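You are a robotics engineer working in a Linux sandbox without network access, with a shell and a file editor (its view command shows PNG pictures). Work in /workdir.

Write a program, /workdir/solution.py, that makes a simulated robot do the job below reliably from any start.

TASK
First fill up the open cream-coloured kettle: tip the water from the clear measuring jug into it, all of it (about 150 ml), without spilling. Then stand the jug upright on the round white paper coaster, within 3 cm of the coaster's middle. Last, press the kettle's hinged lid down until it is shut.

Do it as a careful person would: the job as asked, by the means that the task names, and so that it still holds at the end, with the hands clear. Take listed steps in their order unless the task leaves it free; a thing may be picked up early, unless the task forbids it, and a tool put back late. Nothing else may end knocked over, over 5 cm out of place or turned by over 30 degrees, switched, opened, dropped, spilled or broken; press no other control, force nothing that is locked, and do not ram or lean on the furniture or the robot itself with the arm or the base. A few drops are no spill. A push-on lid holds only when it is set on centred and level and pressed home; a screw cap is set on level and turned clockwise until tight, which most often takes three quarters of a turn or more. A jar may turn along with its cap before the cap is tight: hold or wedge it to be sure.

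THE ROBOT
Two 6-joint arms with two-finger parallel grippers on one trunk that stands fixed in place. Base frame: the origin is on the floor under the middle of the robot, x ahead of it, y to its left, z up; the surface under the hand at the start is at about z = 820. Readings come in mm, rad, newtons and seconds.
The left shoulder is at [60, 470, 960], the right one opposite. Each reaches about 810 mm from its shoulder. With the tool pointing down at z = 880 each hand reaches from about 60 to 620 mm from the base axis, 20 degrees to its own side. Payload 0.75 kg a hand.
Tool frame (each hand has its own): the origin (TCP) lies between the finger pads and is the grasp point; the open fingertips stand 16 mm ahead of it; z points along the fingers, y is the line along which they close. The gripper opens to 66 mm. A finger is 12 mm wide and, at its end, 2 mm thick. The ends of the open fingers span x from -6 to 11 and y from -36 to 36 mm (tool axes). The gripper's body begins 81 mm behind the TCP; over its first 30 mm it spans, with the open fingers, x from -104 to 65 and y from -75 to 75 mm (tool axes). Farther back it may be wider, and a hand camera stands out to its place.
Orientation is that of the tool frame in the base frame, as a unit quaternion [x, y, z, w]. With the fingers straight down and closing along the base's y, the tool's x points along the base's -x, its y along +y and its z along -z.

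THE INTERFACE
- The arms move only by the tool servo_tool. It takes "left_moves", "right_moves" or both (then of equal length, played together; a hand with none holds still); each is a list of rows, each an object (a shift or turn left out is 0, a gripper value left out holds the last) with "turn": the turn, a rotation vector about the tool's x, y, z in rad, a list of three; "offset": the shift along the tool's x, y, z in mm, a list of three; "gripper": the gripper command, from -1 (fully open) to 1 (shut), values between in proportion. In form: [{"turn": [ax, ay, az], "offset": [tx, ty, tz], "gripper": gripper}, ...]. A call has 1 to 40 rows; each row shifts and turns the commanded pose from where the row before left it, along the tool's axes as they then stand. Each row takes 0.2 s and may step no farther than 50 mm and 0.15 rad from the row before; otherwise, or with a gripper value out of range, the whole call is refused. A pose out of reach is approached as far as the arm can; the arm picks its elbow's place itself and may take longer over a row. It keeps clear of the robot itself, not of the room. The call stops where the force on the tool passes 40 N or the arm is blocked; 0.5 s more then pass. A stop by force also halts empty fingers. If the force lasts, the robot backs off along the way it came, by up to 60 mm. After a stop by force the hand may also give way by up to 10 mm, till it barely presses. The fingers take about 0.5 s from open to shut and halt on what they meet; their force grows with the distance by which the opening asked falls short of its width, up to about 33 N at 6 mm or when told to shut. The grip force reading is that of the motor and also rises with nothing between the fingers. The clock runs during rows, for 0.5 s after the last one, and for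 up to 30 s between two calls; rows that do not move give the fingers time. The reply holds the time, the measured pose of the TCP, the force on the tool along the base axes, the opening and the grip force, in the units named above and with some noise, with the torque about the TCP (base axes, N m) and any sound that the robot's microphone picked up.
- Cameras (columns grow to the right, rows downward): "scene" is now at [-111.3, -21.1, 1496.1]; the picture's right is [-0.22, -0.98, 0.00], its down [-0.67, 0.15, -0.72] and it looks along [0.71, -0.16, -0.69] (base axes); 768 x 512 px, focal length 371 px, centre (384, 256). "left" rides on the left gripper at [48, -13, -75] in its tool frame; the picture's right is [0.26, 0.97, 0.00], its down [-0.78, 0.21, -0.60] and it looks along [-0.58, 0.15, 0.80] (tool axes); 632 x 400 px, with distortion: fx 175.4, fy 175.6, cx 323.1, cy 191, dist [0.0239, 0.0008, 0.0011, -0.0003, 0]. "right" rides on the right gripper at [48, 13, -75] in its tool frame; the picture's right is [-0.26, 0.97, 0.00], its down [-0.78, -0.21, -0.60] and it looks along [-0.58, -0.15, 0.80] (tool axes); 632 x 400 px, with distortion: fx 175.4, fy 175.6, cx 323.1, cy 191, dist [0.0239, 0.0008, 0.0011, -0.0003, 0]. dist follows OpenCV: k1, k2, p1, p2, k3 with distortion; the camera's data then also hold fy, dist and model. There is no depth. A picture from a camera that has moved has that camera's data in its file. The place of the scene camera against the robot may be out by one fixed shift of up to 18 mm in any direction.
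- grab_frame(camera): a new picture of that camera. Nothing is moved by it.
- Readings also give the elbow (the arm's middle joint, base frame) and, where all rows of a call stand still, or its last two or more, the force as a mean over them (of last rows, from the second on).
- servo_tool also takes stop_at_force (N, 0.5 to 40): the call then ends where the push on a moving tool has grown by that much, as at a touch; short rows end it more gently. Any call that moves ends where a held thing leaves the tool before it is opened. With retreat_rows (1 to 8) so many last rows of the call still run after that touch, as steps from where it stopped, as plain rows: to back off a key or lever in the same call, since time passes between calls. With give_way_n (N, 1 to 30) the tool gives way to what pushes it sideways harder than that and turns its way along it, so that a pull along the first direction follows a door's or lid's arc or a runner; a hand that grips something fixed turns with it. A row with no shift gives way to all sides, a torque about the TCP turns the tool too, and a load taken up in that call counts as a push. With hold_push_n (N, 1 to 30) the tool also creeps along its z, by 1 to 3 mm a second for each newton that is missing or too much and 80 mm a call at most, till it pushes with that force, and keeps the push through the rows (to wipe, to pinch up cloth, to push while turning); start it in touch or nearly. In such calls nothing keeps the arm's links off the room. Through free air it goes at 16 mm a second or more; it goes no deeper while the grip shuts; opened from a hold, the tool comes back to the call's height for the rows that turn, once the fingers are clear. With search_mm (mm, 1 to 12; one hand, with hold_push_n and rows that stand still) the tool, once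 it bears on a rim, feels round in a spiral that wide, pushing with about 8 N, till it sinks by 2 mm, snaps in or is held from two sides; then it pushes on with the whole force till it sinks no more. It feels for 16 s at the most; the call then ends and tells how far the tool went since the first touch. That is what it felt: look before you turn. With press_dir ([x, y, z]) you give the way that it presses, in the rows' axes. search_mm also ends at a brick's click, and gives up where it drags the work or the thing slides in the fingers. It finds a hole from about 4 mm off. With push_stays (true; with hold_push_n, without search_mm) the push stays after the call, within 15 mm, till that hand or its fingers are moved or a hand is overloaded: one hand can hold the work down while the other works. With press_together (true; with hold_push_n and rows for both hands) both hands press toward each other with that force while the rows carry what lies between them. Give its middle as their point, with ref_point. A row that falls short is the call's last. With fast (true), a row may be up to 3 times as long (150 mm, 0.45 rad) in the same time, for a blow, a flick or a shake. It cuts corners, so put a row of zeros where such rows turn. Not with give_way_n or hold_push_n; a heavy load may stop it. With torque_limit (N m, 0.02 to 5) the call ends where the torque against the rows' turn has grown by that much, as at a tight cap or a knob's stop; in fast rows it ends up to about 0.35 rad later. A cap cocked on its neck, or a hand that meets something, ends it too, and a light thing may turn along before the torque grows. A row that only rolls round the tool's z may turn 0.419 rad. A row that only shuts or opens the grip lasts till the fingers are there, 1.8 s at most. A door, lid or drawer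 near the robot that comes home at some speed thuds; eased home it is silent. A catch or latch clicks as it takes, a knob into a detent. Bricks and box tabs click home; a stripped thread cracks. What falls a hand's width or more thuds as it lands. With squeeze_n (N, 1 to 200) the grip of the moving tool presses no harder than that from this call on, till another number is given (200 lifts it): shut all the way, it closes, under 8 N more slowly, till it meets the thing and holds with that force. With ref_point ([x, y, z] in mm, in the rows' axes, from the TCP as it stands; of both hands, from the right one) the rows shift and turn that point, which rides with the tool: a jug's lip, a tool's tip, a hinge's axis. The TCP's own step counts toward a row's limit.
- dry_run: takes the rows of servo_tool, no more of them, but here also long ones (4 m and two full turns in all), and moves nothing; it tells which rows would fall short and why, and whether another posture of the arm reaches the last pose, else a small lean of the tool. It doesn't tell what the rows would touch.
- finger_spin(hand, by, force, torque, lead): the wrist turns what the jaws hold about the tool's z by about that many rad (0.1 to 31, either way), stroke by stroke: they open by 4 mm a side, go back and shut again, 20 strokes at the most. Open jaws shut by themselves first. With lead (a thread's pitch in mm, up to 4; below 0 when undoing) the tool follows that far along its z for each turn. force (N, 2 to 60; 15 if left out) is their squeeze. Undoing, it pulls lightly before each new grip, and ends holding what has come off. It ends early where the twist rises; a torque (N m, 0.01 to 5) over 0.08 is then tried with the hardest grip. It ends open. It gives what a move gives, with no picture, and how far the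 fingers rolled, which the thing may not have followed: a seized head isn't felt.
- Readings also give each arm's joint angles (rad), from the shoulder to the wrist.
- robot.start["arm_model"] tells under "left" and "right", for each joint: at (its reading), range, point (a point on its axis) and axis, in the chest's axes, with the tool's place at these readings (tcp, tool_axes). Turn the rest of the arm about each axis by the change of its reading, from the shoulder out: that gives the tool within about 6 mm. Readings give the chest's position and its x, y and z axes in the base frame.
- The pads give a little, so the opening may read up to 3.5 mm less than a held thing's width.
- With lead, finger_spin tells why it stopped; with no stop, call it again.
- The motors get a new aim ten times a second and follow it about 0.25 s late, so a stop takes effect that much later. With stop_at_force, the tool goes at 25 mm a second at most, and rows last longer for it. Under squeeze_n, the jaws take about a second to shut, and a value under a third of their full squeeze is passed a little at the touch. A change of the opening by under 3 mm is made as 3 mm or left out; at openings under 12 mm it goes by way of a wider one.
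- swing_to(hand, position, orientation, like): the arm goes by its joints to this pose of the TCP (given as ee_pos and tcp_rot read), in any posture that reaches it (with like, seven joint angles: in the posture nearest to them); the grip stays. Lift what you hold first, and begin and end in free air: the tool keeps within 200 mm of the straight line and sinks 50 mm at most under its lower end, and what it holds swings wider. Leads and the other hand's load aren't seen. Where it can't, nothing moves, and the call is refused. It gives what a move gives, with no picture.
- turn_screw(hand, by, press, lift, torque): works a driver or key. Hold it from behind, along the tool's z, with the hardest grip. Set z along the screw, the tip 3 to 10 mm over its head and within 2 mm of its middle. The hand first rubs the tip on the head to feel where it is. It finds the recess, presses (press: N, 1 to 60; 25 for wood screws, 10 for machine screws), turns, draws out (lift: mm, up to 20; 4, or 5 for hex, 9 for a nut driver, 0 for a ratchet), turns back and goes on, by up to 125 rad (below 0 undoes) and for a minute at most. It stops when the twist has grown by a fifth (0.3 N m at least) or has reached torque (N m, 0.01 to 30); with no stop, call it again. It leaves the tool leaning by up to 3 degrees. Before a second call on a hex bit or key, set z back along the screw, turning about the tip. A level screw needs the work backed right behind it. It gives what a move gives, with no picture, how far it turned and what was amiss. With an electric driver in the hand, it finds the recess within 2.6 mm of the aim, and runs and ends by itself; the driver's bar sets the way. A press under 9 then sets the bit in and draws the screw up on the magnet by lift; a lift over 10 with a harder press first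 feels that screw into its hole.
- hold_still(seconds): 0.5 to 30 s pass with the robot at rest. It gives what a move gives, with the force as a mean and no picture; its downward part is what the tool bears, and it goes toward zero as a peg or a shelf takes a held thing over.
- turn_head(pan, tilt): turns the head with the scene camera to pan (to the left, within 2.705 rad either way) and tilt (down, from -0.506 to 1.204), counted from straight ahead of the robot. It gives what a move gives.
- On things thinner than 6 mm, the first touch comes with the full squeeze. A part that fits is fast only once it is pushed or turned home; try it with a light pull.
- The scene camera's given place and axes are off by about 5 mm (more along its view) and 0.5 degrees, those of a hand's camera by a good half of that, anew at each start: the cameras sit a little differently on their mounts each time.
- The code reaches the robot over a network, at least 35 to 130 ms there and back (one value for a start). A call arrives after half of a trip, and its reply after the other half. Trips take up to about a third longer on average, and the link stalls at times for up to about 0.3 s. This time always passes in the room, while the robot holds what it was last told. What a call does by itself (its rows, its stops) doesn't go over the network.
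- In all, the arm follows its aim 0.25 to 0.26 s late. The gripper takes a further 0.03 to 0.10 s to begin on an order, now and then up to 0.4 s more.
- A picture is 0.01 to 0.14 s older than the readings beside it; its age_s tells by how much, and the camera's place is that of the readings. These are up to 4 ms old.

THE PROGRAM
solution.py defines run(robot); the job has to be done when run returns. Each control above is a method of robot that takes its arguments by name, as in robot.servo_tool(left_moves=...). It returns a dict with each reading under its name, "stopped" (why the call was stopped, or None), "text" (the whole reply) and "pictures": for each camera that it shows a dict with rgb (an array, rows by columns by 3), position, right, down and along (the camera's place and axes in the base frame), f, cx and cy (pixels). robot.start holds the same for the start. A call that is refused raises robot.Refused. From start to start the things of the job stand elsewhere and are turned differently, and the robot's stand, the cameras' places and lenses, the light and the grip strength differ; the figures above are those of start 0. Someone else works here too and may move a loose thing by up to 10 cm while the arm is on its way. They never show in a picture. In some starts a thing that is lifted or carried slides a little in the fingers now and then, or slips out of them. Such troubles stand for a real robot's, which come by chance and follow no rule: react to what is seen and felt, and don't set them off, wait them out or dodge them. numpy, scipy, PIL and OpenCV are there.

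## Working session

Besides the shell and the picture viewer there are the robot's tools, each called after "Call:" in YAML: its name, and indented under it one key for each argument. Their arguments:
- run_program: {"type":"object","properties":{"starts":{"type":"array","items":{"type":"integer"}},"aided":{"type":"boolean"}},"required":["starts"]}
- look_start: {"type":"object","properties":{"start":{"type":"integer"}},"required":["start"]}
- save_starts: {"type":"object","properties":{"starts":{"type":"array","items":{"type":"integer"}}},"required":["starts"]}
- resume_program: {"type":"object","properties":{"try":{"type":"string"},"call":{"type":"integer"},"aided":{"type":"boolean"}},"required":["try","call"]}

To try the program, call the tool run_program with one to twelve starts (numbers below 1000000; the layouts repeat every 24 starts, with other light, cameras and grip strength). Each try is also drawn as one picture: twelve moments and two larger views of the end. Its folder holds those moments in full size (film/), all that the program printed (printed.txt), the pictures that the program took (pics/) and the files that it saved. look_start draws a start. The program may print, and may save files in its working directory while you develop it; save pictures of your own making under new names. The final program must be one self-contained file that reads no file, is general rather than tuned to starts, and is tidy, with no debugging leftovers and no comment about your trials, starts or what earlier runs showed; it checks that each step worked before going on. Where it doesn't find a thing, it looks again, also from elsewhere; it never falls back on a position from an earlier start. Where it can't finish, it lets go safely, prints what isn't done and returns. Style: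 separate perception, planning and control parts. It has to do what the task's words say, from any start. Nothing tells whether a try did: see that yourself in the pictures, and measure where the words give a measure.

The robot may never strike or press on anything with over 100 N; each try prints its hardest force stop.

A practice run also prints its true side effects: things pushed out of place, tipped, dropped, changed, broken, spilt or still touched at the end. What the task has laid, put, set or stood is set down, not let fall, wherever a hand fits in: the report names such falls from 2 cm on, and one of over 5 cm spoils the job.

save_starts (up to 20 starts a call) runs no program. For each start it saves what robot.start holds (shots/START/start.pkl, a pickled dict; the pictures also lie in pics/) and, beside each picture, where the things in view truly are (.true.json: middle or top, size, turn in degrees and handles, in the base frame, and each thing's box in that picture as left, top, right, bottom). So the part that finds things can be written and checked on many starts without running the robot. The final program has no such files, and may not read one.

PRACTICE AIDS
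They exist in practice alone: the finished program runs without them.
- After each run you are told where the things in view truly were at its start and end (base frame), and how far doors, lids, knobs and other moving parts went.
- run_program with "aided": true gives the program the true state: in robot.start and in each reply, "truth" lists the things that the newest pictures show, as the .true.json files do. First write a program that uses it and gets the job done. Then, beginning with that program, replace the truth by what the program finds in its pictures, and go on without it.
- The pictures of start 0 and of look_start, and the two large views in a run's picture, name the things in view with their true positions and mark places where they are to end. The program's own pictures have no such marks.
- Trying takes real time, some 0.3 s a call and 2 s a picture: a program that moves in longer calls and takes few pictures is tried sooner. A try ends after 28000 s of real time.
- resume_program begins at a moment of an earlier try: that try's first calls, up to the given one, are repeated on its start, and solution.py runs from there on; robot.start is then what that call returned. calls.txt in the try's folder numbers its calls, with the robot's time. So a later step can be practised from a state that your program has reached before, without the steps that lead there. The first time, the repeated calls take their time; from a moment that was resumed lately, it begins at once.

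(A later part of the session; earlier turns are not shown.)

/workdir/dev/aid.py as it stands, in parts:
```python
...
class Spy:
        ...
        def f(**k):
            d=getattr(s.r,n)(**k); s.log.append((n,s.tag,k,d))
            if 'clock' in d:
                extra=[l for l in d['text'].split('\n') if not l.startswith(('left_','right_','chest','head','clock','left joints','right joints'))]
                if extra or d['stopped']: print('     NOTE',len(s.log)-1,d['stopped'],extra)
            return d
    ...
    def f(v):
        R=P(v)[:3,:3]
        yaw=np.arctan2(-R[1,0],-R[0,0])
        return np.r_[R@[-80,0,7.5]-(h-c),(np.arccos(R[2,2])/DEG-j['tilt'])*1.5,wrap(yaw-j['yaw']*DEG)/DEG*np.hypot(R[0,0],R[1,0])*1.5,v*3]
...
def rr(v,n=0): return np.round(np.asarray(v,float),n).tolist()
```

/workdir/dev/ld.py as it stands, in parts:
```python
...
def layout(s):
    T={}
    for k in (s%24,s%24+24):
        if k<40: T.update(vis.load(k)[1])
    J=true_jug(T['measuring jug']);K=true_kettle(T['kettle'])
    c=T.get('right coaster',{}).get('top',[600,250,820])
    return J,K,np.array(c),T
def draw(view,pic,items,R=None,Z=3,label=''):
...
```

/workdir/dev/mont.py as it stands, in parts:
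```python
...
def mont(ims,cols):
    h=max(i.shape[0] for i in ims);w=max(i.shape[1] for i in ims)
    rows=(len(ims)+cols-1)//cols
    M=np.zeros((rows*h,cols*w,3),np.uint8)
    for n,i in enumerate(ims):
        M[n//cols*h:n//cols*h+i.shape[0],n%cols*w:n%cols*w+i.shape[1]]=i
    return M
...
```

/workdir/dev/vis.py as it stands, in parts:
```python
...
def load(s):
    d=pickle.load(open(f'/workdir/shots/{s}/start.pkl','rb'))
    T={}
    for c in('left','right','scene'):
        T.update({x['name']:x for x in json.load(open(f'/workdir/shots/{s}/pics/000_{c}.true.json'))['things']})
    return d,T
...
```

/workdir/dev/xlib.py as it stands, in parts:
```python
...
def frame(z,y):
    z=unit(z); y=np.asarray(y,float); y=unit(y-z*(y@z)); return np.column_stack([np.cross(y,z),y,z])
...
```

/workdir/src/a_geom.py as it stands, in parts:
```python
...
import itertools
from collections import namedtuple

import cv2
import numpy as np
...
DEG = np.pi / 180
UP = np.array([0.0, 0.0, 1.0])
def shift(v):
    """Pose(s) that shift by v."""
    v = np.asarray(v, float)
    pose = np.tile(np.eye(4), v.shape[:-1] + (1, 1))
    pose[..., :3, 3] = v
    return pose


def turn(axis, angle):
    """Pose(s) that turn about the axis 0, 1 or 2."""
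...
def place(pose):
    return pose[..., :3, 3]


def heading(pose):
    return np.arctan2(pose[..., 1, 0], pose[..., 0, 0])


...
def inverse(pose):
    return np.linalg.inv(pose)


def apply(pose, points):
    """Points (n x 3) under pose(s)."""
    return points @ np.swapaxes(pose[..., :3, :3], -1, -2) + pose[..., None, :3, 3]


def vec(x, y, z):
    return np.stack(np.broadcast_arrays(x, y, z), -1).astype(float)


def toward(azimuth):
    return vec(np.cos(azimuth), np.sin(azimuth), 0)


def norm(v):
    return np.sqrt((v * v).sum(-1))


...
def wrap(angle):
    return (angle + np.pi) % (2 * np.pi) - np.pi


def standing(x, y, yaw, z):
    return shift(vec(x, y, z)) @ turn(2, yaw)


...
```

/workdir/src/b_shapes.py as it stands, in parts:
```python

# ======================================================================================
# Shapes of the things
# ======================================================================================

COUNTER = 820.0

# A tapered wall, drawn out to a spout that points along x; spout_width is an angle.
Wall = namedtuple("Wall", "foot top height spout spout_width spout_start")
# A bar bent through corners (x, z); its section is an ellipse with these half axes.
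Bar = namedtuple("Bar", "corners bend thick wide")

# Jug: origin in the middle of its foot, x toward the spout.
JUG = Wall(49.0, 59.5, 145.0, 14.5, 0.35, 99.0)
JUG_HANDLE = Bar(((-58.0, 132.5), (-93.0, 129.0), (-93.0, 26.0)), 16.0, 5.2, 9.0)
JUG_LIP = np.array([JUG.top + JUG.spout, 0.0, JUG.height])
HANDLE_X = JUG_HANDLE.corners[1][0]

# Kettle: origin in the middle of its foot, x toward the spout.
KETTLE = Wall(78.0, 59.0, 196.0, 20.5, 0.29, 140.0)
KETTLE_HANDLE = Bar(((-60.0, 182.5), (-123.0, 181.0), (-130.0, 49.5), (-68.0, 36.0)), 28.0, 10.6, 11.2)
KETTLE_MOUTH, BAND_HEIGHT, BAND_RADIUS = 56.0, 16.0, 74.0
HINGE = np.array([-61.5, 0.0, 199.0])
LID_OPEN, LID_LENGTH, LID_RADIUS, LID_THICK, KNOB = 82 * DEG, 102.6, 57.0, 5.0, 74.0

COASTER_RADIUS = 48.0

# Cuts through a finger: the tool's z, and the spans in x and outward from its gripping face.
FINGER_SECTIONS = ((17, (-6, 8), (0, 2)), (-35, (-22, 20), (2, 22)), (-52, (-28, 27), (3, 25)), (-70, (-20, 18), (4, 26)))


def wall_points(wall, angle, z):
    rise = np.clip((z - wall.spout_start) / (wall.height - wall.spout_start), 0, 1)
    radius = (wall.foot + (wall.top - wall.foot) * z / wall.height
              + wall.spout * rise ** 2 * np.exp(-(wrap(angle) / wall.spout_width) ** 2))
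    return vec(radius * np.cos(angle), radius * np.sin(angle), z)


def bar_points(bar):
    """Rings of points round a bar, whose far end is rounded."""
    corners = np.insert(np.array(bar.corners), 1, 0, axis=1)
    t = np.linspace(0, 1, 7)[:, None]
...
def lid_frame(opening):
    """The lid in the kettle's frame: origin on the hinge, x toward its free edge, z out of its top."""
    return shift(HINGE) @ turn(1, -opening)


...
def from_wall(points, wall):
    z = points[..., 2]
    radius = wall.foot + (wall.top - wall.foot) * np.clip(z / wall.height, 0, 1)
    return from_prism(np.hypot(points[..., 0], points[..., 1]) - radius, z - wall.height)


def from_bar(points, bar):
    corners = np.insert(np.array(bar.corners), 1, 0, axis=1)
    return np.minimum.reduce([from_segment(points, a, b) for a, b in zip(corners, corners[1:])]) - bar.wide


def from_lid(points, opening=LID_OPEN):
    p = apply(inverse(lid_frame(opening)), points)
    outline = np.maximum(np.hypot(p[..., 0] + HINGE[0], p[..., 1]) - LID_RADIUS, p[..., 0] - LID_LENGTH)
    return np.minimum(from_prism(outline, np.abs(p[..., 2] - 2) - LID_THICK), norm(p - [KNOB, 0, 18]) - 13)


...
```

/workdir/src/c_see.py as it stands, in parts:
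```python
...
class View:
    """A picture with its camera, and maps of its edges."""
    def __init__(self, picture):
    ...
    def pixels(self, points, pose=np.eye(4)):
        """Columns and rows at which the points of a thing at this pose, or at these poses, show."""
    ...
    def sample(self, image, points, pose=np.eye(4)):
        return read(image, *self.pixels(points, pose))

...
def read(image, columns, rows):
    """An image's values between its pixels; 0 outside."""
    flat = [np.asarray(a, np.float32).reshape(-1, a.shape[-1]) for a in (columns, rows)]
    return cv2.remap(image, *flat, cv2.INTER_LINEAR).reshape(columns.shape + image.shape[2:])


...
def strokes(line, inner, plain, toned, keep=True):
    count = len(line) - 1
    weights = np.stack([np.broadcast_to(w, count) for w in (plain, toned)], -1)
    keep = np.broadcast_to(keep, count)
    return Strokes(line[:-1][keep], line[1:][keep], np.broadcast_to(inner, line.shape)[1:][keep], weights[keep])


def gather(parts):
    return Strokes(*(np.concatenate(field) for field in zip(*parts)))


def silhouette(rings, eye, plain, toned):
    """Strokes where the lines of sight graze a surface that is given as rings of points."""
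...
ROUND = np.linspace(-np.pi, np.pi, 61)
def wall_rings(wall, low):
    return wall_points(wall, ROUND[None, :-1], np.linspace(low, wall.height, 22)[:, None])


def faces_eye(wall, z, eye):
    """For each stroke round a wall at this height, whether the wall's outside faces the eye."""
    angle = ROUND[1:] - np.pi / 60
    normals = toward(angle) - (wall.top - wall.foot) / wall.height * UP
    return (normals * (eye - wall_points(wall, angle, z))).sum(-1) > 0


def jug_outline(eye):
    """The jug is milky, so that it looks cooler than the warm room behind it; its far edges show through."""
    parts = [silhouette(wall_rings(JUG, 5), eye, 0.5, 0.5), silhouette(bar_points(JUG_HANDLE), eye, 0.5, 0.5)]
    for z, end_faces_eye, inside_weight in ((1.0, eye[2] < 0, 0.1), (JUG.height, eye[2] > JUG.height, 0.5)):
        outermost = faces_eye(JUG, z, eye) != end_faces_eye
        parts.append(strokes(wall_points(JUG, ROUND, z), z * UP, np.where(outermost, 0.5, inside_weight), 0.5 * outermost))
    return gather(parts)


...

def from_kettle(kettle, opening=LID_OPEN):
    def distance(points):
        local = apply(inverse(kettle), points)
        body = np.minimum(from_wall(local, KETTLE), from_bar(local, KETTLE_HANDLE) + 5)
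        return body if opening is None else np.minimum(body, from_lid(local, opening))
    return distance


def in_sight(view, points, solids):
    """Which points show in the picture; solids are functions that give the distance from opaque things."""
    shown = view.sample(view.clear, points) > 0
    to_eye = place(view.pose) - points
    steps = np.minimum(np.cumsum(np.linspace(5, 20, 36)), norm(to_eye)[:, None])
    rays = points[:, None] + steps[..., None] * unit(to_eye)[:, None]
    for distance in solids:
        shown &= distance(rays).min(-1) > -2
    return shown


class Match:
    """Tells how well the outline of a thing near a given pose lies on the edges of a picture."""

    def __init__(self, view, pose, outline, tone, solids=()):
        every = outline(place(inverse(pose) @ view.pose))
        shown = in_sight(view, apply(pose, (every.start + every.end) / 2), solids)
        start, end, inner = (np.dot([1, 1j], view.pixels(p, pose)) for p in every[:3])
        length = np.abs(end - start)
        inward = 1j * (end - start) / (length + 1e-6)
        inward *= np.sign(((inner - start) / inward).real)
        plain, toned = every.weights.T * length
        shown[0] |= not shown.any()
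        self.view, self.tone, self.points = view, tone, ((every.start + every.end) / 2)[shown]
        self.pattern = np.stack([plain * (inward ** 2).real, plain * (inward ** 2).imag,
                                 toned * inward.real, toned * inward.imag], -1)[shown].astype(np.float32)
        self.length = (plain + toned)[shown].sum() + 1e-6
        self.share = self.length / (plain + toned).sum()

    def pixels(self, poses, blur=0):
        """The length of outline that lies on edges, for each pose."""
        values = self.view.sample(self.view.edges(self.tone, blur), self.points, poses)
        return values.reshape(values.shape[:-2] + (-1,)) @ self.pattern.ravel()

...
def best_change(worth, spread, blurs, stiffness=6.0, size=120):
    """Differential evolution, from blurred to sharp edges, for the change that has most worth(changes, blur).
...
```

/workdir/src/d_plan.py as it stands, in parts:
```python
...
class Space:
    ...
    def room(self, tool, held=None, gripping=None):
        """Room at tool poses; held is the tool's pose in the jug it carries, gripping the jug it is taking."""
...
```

```bash
cd /workdir && python3 - <<'E'
s=open('src/b_shapes.py').read()
import re
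s=re.sub(r"KETTLE = Wall.*","KETTLE = Wall(80.0, 59.0, 196.0, 20.0, 0.29, 140.0)",s)
s=re.sub(r"KETTLE_HANDLE = Bar.*","KETTLE_HANDLE = Bar(((-60.0, 182.5), (-122.0, 182.5), (-130.0, 51.0), (-68.0, 36.0)), 28.0, 10.6, 11.2)",s)
s=s.replace("82 * DEG, 102.6, 57.0, 5.0, 74.0","82 * DEG, 101.5, 56.5, 5.0, 74.0").replace("56.0, 16.0, 74.0","56.0, 17.0, 76.5")
open('src/b_shapes.py','w').write(s)
s=open('src/c_see.py').read()
a=s.index('def jug_outline');b=s.index('def from_kettle(')
s=s[:a]+'''def jug_body_outline(eye):
    parts = [silhouette(wall_rings(JUG, 5), eye, 0.5, 0.5)]
    for z, end_faces_eye, weight_within in ((1.0, eye[2] < 0, 0.1), (JUG.height, eye[2] > JUG.height, 0.5)):
        outermost = faces_eye(JUG, z, eye) != end_faces_eye
        parts.append(strokes(wall_points(JUG, ROUND, z), z * UP, np.where(outermost, 0.5, weight_within), 0.5 * outermost))
    return gather(parts)


def jug_outline(eye):
    return gather([jug_body_outline(eye), silhouette(bar_points(JUG_HANDLE), eye, 0.5, 0.5)])


def kettle_body_outline(eye):
    near, mouth_shows = faces_eye(KETTLE, 0, eye), eye[2] > KETTLE.height + 10
    return gather([silhouette(wall_rings(KETTLE, BAND_HEIGHT), eye, 0.5, 0),
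                   strokes(BAND_RADIUS * toward(ROUND), 30 * UP, 0.1, 0.9, near),
                   strokes(wall_points(KETTLE, ROUND, BAND_HEIGHT), wall_points(KETTLE, ROUND, -20), 0.1, 0.9, near),
                   strokes(wall_points(KETTLE, ROUND, KETTLE.height), KETTLE.height * UP, 0.3, 0.7 * mouth_shows)])


def lid_outline(eye, opening):
    x, y = np.minimum(LID_RADIUS * np.cos(ROUND) - HINGE[0], LID_LENGTH), LID_RADIUS * np.sin(ROUND)
    top, underside = (apply(lid_frame(opening), vec(x, y, z)) for z in (LID_THICK, -2))
    middle, normal = top.mean(0), lid_frame(opening)[:3, 2]
    top_outermost = (((top[1:] - middle) * (eye - top[1:])).sum(-1) > 0) != (normal @ (eye - middle) > 0)
    return gather([strokes(top, middle - 4 * normal, 0.2, 0.6, top_outermost),
                   strokes(underside, middle - 4 * normal, 0.2, 0.6, ~top_outermost)])


def kettle_outline(eye, opening):
    return gather([kettle_body_outline(eye), silhouette(bar_points(KETTLE_HANDLE), eye, 0.2, 0.8), lid_outline(eye, opening)])


def coaster_outline(eye):
    return strokes(COASTER_RADIUS * toward(ROUND), np.zeros(3), 0.4, 0.6)


def from_opaque_kettle(points, opening):
    return np.minimum.reduce([from_wall(points, KETTLE), from_bar(points, KETTLE_HANDLE) + 5, from_lid(points, opening)])


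# How a thing looks: its outline from an eye, the nearly round part of that, the tone that is stronger within it,
# and the distance from its own opaque parts. The milky jug and the white coaster look cooler than the warm room.
Looks = namedtuple("Looks", "outline body tone opaque")
JUG_LOOKS = Looks(jug_outline, jug_body_outline, "cool", None)
COASTER_LOOKS = Looks(coaster_outline, coaster_outline, "cool", None)


def kettle_looks(opening):
    return Looks(partial(kettle_outline, opening=opening), kettle_body_outline, "dark",
                 partial(from_opaque_kettle, opening=opening))


def solid(distance, pose):
    """The distance from a thing at this pose, for points in the base frame."""
    return lambda points: distance(apply(inverse(pose), points))


'''+s[s.index('def in_sight'):]
s=s.replace('''    def __init__(self, view, pose, outline, tone, solids=()):
        every = outline(place(inverse(pose) @ view.pose))
''','''    def __init__(self, view, looks, pose, solids=()):
        every = looks.outline(place(inverse(pose) @ view.pose))
        solids = list(solids) + ([solid(looks.opaque, pose)] if looks.opaque else [])
''').replace("self.view, self.tone, self.points = view, tone,","self.view, self.tone, self.points = view, looks.tone,")
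s+='''

# ======================================================================================
# Perception: finding the things
# ======================================================================================

Found = namedtuple("Found", "pose quality")
WORKPLACE = ((180, 860), (-520, 560))


def square(half, step):
    offsets = np.arange(-half, half + 1, step)
    return vec(offsets[:, None], offsets[None, :], 0).reshape(-1, 3)


def likely_places(view, looks, solids, area, count):
    """Places on the counter where the round part of the thing matches best."""
    body = Looks(looks.body, None, looks.tone, None)
    places, worth = [], []
    for x, y in itertools.product(*(np.arange(low + 70, high + 70, 147) for low, high in area)):
        pose = standing(x, y, 0, COUNTER)
        match = Match(view, body, pose)
        places.append(place(pose) + square(70, 7))
        worth.append(match.quality(shift(places[-1]), 1.5) * match.share)
    places, worth = np.concatenate(places), np.concatenate(worth)
    for _ in range(count):
        best = places[worth.argmax()]
        worth[norm(places - best) < 40] = -1
        yield best


def stood(view, looks, pose, solids, spread=(6, 6, 0, 0.1), blurs=(1.5, 0.7)):
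    """The best match near this pose of a thing that stands upright."""
    def moved(changes):
        return shift(changes[..., :3]) @ pose @ turn(2, changes[..., 3])

    match = Match(view, looks, pose, solids)
    best = moved(best_change(lambda changes, blur: match.pixels(moved(changes), blur), spread, blurs, 2.0, 50))
    match = Match(view, looks, best, solids)
    return Found(best, match.quality(best, 0.7) * min(1, match.share / 0.6))


def search(view, looks, solids=(), area=WORKPLACE, headings=24, count=4):
    """The best match anywhere in the area, in any heading, of a thing that stands upright on the counter."""
    found = []
    for spot in likely_places(view, looks, solids, area, count):
        tried = []
        for yaw in np.arange(headings) * 2 * np.pi / headings:
            pose = shift(spot) @ turn(2, yaw)
            match = Match(view, looks, pose, solids)
            poses = shift(square(12, 4)) @ pose
            quality = match.quality(poses, 1.5) * min(1, match.share / 0.6)
            tried.append(Found(poses[quality.argmax()], quality.max()))
        found += sorted(tried, key=lambda f: -f.quality)[:2]
    found = [stood(view, looks, f.pose, solids) for f in sorted(found, key=lambda f: -f.quality)[:4]]
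    return max(found, key=lambda f: f.quality)
'''
open('src/c_see.py','w').write(s)
g=open('src/a_geom.py').read().replace("from collections import namedtuple\n","from collections import namedtuple\nfrom functools import partial\n");open('src/a_geom.py','w').write(g)
E
cat > dev/p4.py <<'E'
from ld import *
for s in range(int(sys.argv[1]),40,2):
    t=time.time();d,T=vis.load(s);p=d['pictures']['scene'];v=View(p);J,K,c,T=layout(s);KL=kettle_looks(LID_OPEN)
    k=search(v,KL);sol=[solid(KL.opaque,k.pose)];j=search(v,JUG_LOOKS,sol);co=search(v,COASTER_LOOKS,sol,headings=1)
    mk=Match(v,KL,K);mj=Match(v,JUG_LOOKS,J)
    ch=best_change(lambda c,b:mk.pixels(shift(c)@K,b)+mj.pixels(shift(c)@J,b),[12,12,12],(4,2,1,0.5))
    kz=stood(v,KL,k.pose,(),(12,12,10,0.03))
    def e(f,P): return f'{rr((place(f.pose)-place(P))[:2])} {wrap(heading(f.pose)-heading(P))/DEG:.0f} q{f.quality:.2f}'
    print(s,'K',e(k,K),'J',e(j,J),'C',rr((place(co.pose)-c)[:2]),f'q{co.quality:.2f}','dz',rr(ch[2]),rr(kz.pose[2,3]-820),f'{time.time()-t:.1f}s',flush=True)
E
cd dev; export OMP_NUM_THREADS=1 OPENBLAS_NUM_THREADS=1; (python3 p4.py 0 > o0.txt 2>&1 & python3 p4.py 1 > o1.txt 2>&1; wait); sort -n o0.txt o1.txt
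```

```text
0 K [1.0, 5.0] 0 q0.53 J [-1.0, 11.0] 2 q0.58 C [-0.0, 8.0] q0.59 dz 10.0 6.0 1.7s
1 K [7.0, -6.0] -0 q0.59 J [7.0, -0.0] 2 q0.50 C [6.0, -2.0] q0.54 dz 8.0 3.0 1.7s
2 K [7.0, -4.0] -1 q0.58 J [12.0, 2.0] 1 q0.51 C [156.0, -476.0] q0.43 dz 7.0 2.0 1.8s
3 K [1.0, 14.0] -0 q0.58 J [4.0, 16.0] 1 q0.55 C [2.0, 12.0] q0.51 dz -2.0 -8.0 1.9s
4 K [-7.0, -11.0] -1 q0.63 J [-2.0, -5.0] 1 q0.55 C [-0.0, -11.0] q0.58 dz 3.0 -2.0 1.8s
5 K [21.0, -8.0] 0 q0.60 J [23.0, -2.0] 1 q0.52 C [-196.0, -85.0] q0.45 dz 10.0 4.0 1.9s
6 K [-3.0, 4.0] 0 q0.54 J [5.0, 11.0] 2 q0.47 C [8.0, 13.0] q0.53 dz 9.0 7.0 1.8s
7 K [7.0, -8.0] -0 q0.53 J [6.0, -3.0] 1 q0.47 C [5.0, -2.0] q0.54 dz 6.0 2.0 1.9s
8 K [16.0, -4.0] -1 q0.62 J [18.0, 1.0] 1 q0.49 C [20.0, -4.0] q0.47 dz 5.0 -3.0 1.8s
9 K [-3.0, -1.0] 0 q0.55 J [-1.0, 5.0] 2 q0.50 C [-163.0, -78.0] q0.43 dz 7.0 3.0 1.9s
10 K [15.0, -9.0] 0 q0.59 J [18.0, -6.0] 1 q0.54 C [-175.0, -139.0] q0.45 dz 2.0 -2.0 1.8s
11 K [-0.0, -14.0] -1 q0.57 J [3.0, -12.0] 0 q0.50 C [3.0, -16.0] q0.56 dz 1.0 -3.0 1.8s
12 K [17.0, -8.0] 1 q0.47 J [16.0, -5.0] 1 q0.49 C [11.0, -12.0] q0.52 dz -0.0 -4.0 1.8s
13 K [19.0, 9.0] -1 q0.60 J [24.0, 16.0] 1 q0.56 C [-140.0, -25.0] q0.44 dz -1.0 -6.0 1.7s
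14 K [-13.0, -6.0] -0 q0.57 J [-11.0, -4.0] 1 q0.49 C [10.0, -615.0] q0.50 dz -1.0 -6.0 1.6s
15 K [9.0, -5.0] 1 q0.58 J [12.0, 1.0] 1 q0.56 C [16.0, 4.0] q0.53 dz 5.0 -2.0 1.7s
16 K [-0.0, -9.0] 1 q0.62 J [0.0, -4.0] 1 q0.58 C [-2.0, -6.0] q0.57 dz 5.0 -0.0 1.6s
17 K [-4.0, -1.0] -0 q0.57 J [-1.0, 3.0] 1 q0.50 C [0.0, -3.0] q0.46 dz 3.0 -2.0 1.6s
18 K [14.0, 12.0] 0 q0.61 J [15.0, 14.0] 1 q0.57 C [-132.0, -10.0] q0.46 dz -0.0 -3.0 1.6s
19 K [1.0, 4.0] -1 q0.59 J [6.0, 12.0] 3 q0.57 C [139.0, -514.0] q0.47 dz 14.0 3.0 1.7s
20 K [-1.0, 3.0] 1 q0.56 J [-2.0, 7.0] 2 q0.55 C [-5.0, 5.0] q0.48 dz 5.0 3.0 1.6s
21 K [7.0, 0.0] 1 q0.58 J [7.0, 4.0] 2 q0.43 C [7.0, 4.0] q0.52 dz -0.0 -7.0 1.6s
22 K [4.0, -13.0] 0 q0.63 J [4.0, -8.0] 1 q0.52 C [6.0, -10.0] q0.52 dz 3.0 -5.0 1.5s
23 K [-2.0, -11.0] -1 q0.57 J [-0.0, -5.0] 2 q0.58 C [-195.0, -104.0] q0.47 dz 9.0 -3.0 1.6s
24 K [-8.0, 1.0] -0 q0.58 J [-6.0, 3.0] 1 q0.56 C [-13.0, -2.0] q0.59 dz 2.0 -1.0 1.8s
25 K [8.0, -8.0] 1 q0.56 J [5.0, -5.0] 2 q0.50 C [3.0, -6.0] q0.58 dz -0.0 -3.0 1.7s
26 K [0.0, 11.0] -1 q0.58 J [2.0, 15.0] 1 q0.49 C [1.0, 13.0] q0.45 dz 2.0 -2.0 1.8s
27 K [-6.0, 13.0] 0 q0.60 J [-5.0, 19.0] 2 q0.50 C [-6.0, 16.0] q0.50 dz 7.0 3.0 1.9s
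28 K [1.0, 5.0] -0 q0.60 J [4.0, 11.0] 1 q0.51 C [4.0, 6.0] q0.58 dz 8.0 -0.0 1.9s
29 K [-2.0, -11.0] 1 q0.58 J [-2.0, -10.0] 1 q0.50 C [-3.0, -13.0] q0.45 dz -5.0 -9.0 1.9s
30 K [4.0, 3.0] 1 q0.59 J [6.0, 6.0] 2 q0.47 C [5.0, 5.0] q0.51 dz 2.0 -3.0 1.9s
31 K [-6.0, -2.0] -1 q0.53 J [-4.0, 1.0] 1 q0.51 C [-7.0, -2.0] q0.56 dz 1.0 -1.0 1.9s
32 K [20.0, -0.0] -1 q0.62 J [20.0, 3.0] 1 q0.49 C [-59.0, 377.0] q0.45 dz 4.0 -5.0 1.8s
33 K [-1.0, 1.0] 1 q0.52 J [-1.0, 3.0] 2 q0.52 C [-163.0, -79.0] q0.42 dz -3.0 -8.0 1.8s
34 K [6.0, -9.0] -0 q0.52 J [10.0, -1.0] 2 q0.49 C [-185.0, -133.0] q0.44 dz 11.0 8.0 1.7s
35 K [17.0, -15.0] -1 q0.54 J [19.0, -11.0] 1 q0.52 C [18.0, -17.0] q0.57 dz 8.0 6.0 1.7s
36 K [-3.0, 4.0] 1 q0.45 J [-0.0, 6.0] 1 q0.45 C [-3.0, 2.0] q0.54 dz -1.0 -4.0 1.7s
37 K [8.0, 1.0] -2 q0.65 J [16.0, 10.0] 2 q0.59 C [193.0, -522.0] q0.46 dz 8.0 -1.0 1.7s
38 K [-7.0, 14.0] -1 q0.63 J [-3.0, 16.0] 0 q0.51 C [10.0, -585.0] q0.46 dz -2.0 -4.0 1.8s
39 K [3.0, -4.0] 1 q0.52 J [7.0, -1.0] 1 q0.49 C [9.0, -3.0] q0.57 dz 2.0 -11.0 1.8s
```

```bash
cd /workdir/dev && cat > p5.py <<'E'
from ld import *
ims=[]
for s in range(0,40):
    d,T=vis.load(s);p=d['pictures']['scene'];v=View(p);J,K,c,T=layout(s)
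    j=stood(v,JUG_LOOKS,J,(),(12,12,0,0.03),(4,2,1));P=shift(c+place(j.pose)-place(J)-[0,3,0])
    P=stood(v,COASTER_LOOKS,P,[solid(from_jug,j.pose)],(4,4,0,0)).pose
    pts=square(42,6);pts=pts[norm(pts)<42];ring=60*toward(ROUND);sol=[solid(from_jug,j.pose)]
    a=apply(P,pts);b=apply(P,ring);va=in_sight(v,a,sol);vb=in_sight(v,b,sol)
    if va.mean()>0.2:
        print(s,round(va.mean(),2),*[ (np.percentile(v.sample(v.tones[t],a[va])-np.median(v.sample(v.tones[t],b[vb])),[10,30,50,70,90]).round(2)) for t in('dark','cool')], np.median(v.sample(v.tones['cool'],b[vb])).round(2))
    ims.append(draw(v,p,[(Match(v,COASTER_LOOKS,P,sol),P)],R=36,Z=2.5,label=str(s)))
cv2.imwrite('m1.png',vis.mont(ims,8))
E
python3 p5.py
```

```text
0 1.0 [-0.17 -0.16 -0.14 -0.08  0.08] [0.06 0.12 0.14 0.14 0.15] -0.53
1 1.0 [-0.16 -0.15 -0.14 -0.07  0.08] [0.06 0.09 0.12 0.12 0.13] -0.69
2 0.97 [-0.16 -0.15 -0.1   0.01  0.11] [0.06 0.11 0.13 0.14 0.15] -0.53
3 1.0 [-0.15 -0.15 -0.14 -0.09  0.09] [0.05 0.1  0.12 0.12 0.13] -0.71
4 1.0 [-0.16 -0.15 -0.14 -0.06  0.1 ] [0.05 0.11 0.13 0.13 0.14] -0.46
5 0.96 [-0.16 -0.15 -0.1  -0.01  0.08] [0.05 0.12 0.13 0.13 0.14] -0.59
6 0.61 [-0.16 -0.15 -0.08 -0.    0.04] [0.12 0.13 0.13 0.14 0.15] -0.5
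7 1.0 [-0.16 -0.16 -0.14 -0.08  0.08] [0.04 0.09 0.11 0.11 0.12] -0.5
8 0.9 [-0.17 -0.15 -0.1   0.03  0.18] [0.05 0.1  0.12 0.13 0.13] -0.43
10 1.0 [-0.01 -0.01 -0.01 -0.    0.  ] [-0.03 -0.02 -0.01 -0.    0.  ] -0.64
11 1.0 [-0.16 -0.16 -0.15 -0.08  0.09] [0.05 0.11 0.13 0.14 0.15] -0.54
12 1.0 [-0.16 -0.15 -0.13 -0.08  0.15] [0.04 0.09 0.12 0.13 0.13] -0.59
14 0.86 [-0.15 -0.14 -0.09 -0.01  0.19] [0.04 0.1  0.12 0.13 0.13] -0.58
15 1.0 [-0.16 -0.15 -0.14 -0.06  0.11] [0.04 0.1  0.12 0.13 0.14] -0.62
16 1.0 [-0.16 -0.15 -0.14 -0.06  0.13] [0.06 0.09 0.12 0.13 0.13] -0.58
17 0.57 [-0.17 -0.16 -0.14 -0.08  0.  ] [0.11 0.12 0.13 0.14 0.14] -0.57
20 1.0 [-0.16 -0.15 -0.14 -0.09  0.11] [0.06 0.1  0.12 0.12 0.13] -0.51
21 1.0 [-0.15 -0.13 -0.12 -0.07  0.1 ] [0.04 0.09 0.1  0.11 0.12] -0.44
22 0.99 [-0.16 -0.16 -0.14 -0.08  0.1 ] [0.1  0.12 0.13 0.14 0.14] -0.64
23 0.66 [-0.    0.    0.01  0.02  0.07] [-0.01 -0.    0.01  0.08  0.12] -0.61
24 1.0 [-0.17 -0.15 -0.13 -0.08  0.15] [0.04 0.1  0.12 0.13 0.13] -0.52
25 1.0 [-0.16 -0.15 -0.14 -0.07  0.09] [0.06 0.1  0.13 0.13 0.14] -0.52
26 1.0 [-0.16 -0.15 -0.1  -0.01  0.08] [0.06 0.11 0.13 0.14 0.15] -0.54
27 1.0 [-0.16 -0.16 -0.14 -0.1   0.08] [0.04 0.09 0.11 0.12 0.13] -0.52
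28 1.0 [-0.16 -0.15 -0.14 -0.06  0.09] [0.05 0.1  0.13 0.13 0.14] -0.58
29 0.97 [-0.16 -0.15 -0.11 -0.01  0.12] [0.06 0.12 0.13 0.14 0.15] -0.41
30 0.58 [-0.16 -0.15 -0.1  -0.01  0.03] [0.11 0.12 0.13 0.14 0.14] -0.56
31 1.0 [-0.17 -0.15 -0.15 -0.08  0.11] [0.04 0.1  0.11 0.12 0.13] -0.46
32 0.9 [-0.16 -0.14 -0.09  0.01  0.17] [0.04 0.1  0.11 0.12 0.13] -0.61
34 0.99 [-0.02 -0.01 -0.01 -0.    0.02] [-0.03 -0.02 -0.01  0.    0.08] -0.61
35 1.0 [-0.16 -0.15 -0.15 -0.08  0.09] [0.06 0.12 0.14 0.14 0.15] -0.57
36 1.0 [-0.17 -0.16 -0.14 -0.08  0.13] [0.05 0.09 0.11 0.12 0.13] -0.42
38 0.81 [-0.15 -0.12 -0.09 -0.01  0.19] [0.03 0.09 0.11 0.12 0.13] -0.5
39 1.0 [-0.16 -0.15 -0.14 -0.08  0.09] [0.06 0.11 0.13 0.14 0.14] -0.57
```

View /workdir/dev/m1.png

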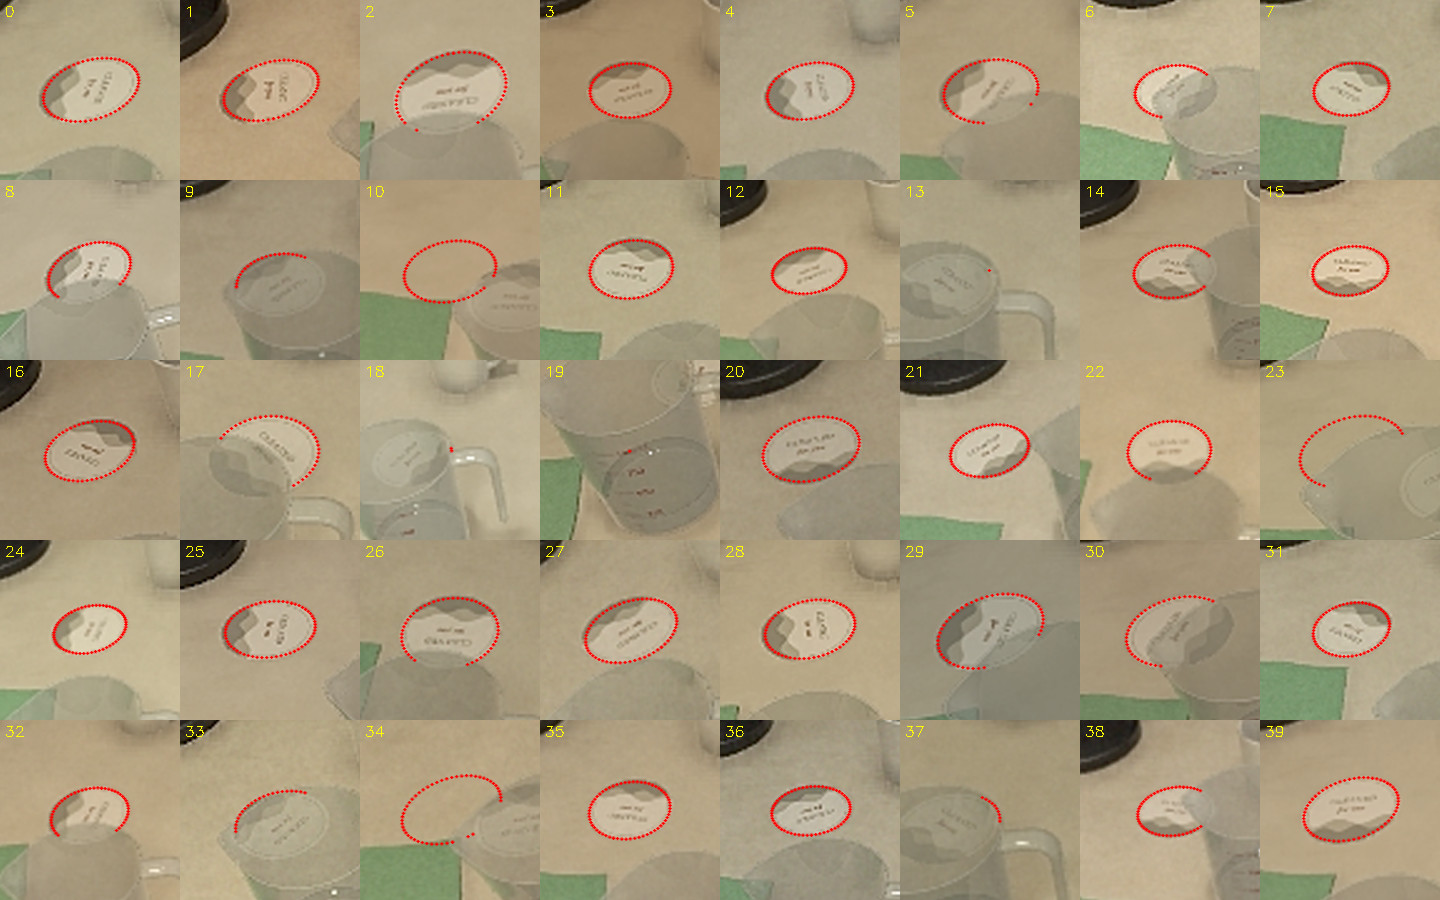

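```bash
cd /workdir && ls -la . src dev runs 2>/dev/null | head -100 && wc -l src/*.py dev/*.py
```

```text
.:
total 68
drwxr-xr-x  8 agent agent  4096 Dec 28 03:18 .
drwxr-xr-x 22 root  root   4096 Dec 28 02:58 ..
drwxr-xr-x  2 agent agent  4096 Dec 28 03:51 dev
drwxr-xr-x  2 agent agent  4096 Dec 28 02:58 pics
drwxr-xr-x 12 agent agent  4096 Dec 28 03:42 runs
drwxr-xr-x 42 agent agent  4096 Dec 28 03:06 shots
-rw-r--r--  1 agent agent 34487 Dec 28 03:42 solution.py
drwxr-xr-x  2 agent agent  4096 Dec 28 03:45 src
drwxr-xr-x  3 agent agent  4096 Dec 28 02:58 start0

dev:
total 29680
drwxr-xr-x 2 agent agent    4096 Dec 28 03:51 .
drwxr-xr-x 8 agent agent    4096 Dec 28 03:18 ..
-rw-r--r-- 1 agent agent    1633 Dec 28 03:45 aid.py
-rw-r--r-- 1 agent agent     684 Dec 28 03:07 crop.py
-rw-r--r-- 1 agent agent    1158 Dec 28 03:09 e1.py
-rw-r--r-- 1 agent agent    1648 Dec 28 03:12 e2.py
-rw-r--r-- 1 agent agent    5043 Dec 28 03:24 e3.py
-rw-r--r-- 1 agent agent    1305 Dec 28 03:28 e4.py
-rw-r--r-- 1 agent agent    6440 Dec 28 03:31 e5.py
-rw-r--r-- 1 agent agent    4116 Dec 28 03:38 e6.py
-rw-r--r-- 1 agent agent     630 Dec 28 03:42 e7.py
-rw-r--r-- 1 agent agent    1262 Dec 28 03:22 feas.py
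-rw-r--r-- 1 agent agent    3631 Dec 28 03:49 geo.py
-rw-r--r-- 1 agent agent    4661 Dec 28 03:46 handfits.pkl
-rw-r--r-- 1 agent agent 4806953 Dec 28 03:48 jug.png
-rw-r--r-- 1 agent agent     997 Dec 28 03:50 jug.txt
-rw-r--r-- 1 agent agent 2069877 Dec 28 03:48 jug2.png
-rw-r--r-- 1 agent agent 2501462 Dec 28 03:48 kettle.png
-rw-r--r-- 1 agent agent     991 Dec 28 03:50 kettle.txt
-rw-r--r-- 1 agent agent 2501056 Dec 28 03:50 kettle14.png
-rw-r--r-- 1 agent agent 2501519 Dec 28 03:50 kettle17.png
-rw-r--r-- 1 agent agent 2566104 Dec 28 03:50 kettle2.png
-rw-r--r-- 1 agent agent    3318 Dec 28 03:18 kin.py
-rw-r--r-- 1 agent agent    1811 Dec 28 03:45 ld.py
-rw-r--r-- 1 agent agent 1392119 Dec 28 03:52 m1.png
-rw-r--r-- 1 agent agent 5572266 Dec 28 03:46 m2.png
-rw-r--r-- 1 agent agent 3151475 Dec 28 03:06 m3.png
-rw-r--r-- 1 agent agent 3152304 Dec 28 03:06 m4.png
-rw-r--r-- 1 agent agent     596 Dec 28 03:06 mont.py
-rw-r--r-- 1 agent agent    1738 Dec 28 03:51 o0.txt
-rw-r--r-- 1 agent agent    1742 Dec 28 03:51 o1.txt
-rw-r--r-- 1 agent agent     543 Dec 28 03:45 p1.py
-rw-r--r-- 1 agent agent    1106 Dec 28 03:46 p2.py
-rw-r--r-- 1 agent agent    1068 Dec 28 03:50 p3.py
-rw-r--r-- 1 agent agent     757 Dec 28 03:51 p4.py
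-rw-r--r-- 1 agent agent     826 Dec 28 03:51 p5.py
-rw-r--r-- 1 agent agent     806 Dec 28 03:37 show.py
-rw-r--r-- 1 agent agent     831 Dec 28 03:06 summ.py
-rw-r--r-- 1 agent agent     839 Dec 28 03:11 t1.py
-rw-r--r-- 1 agent agent     772 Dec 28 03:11 t2.py
-rw-r--r-- 1 agent agent     803 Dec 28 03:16 t3.py
-rw-r--r-- 1 agent agent     614 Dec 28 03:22 t4.py
-rw-r--r-- 1 agent agent    1915 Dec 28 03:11 vis.py
-rw-r--r-- 1 agent agent    4463 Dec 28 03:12 xlib.py

runs:
total 48
drwxr-xr-x 12 agent agent 4096 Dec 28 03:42 .
drwxr-xr-x  8 agent agent 4096 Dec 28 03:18 ..
drwxr-xr-x  4 agent agent 4096 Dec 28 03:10 003_start0
drwxr-xr-x  4 agent agent 4096 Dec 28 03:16 004_start2
drwxr-xr-x  4 agent agent 4096 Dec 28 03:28 005_start2
drwxr-xr-x  4 agent agent 4096 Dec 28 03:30 006_start2
drwxr-xr-x  4 agent agent 4096 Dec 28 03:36 007_start0
drwxr-xr-x  4 agent agent 4096 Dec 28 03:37 007_start12
drwxr-xr-x  4 agent agent 4096 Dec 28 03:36 007_start14
drwxr-xr-x  4 agent agent 4096 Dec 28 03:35 007_start4
drwxr-xr-x  4 agent agent 4096 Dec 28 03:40 008_start4
drwxr-xr-x  4 agent agent 4096 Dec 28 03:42 009_start2

src:
total 64
drwxr-xr-x 2 agent agent  4096 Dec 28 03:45 .
drwxr-xr-x 8 agent agent  4096 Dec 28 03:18 ..
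-rw-r--r-- 1 agent agent  3620 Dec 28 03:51 a_geom.py
-rw-r--r-- 1 agent agent  4594 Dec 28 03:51 b_shapes.py
-rw-r--r-- 1 agent agent 14683 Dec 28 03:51 c_see.py
-rw-r--r-- 1 agent agent 21968 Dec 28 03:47 d_plan.py
-rw-r--r-- 1 agent agent  3784 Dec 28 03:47 e_ctrl.py
  124 src/a_geom.py
   98 src/b_shapes.py
  308 src/c_see.py
  416 src/d_plan.py
   87 src/e_ctrl.py
   31 dev/aid.py
   11 dev/crop.py
   18 dev/e1.py
   27 dev/e2.py
   63 dev/e3.py
   20 dev/e4.py
   80 dev/e5.py
   12 dev/e6.py
   13 dev/e7.py
   23 dev/feas.py
   63 dev/geo.py
   56 dev/kin.py
   34 dev/ld.py
   14 dev/mont.py
    9 dev/p1.py
   17 dev/p2.py
   19 dev/p3.py
    9 dev/p4.py
   12 dev/p5.py
   14 dev/show.py
    9 dev/summ.py
   15 dev/t1.py
   15 dev/t2.py
   16 dev/t3.py
   13 dev/t4.py
   38 dev/vis.py
   78 dev/xlib.py
 1762 total
```

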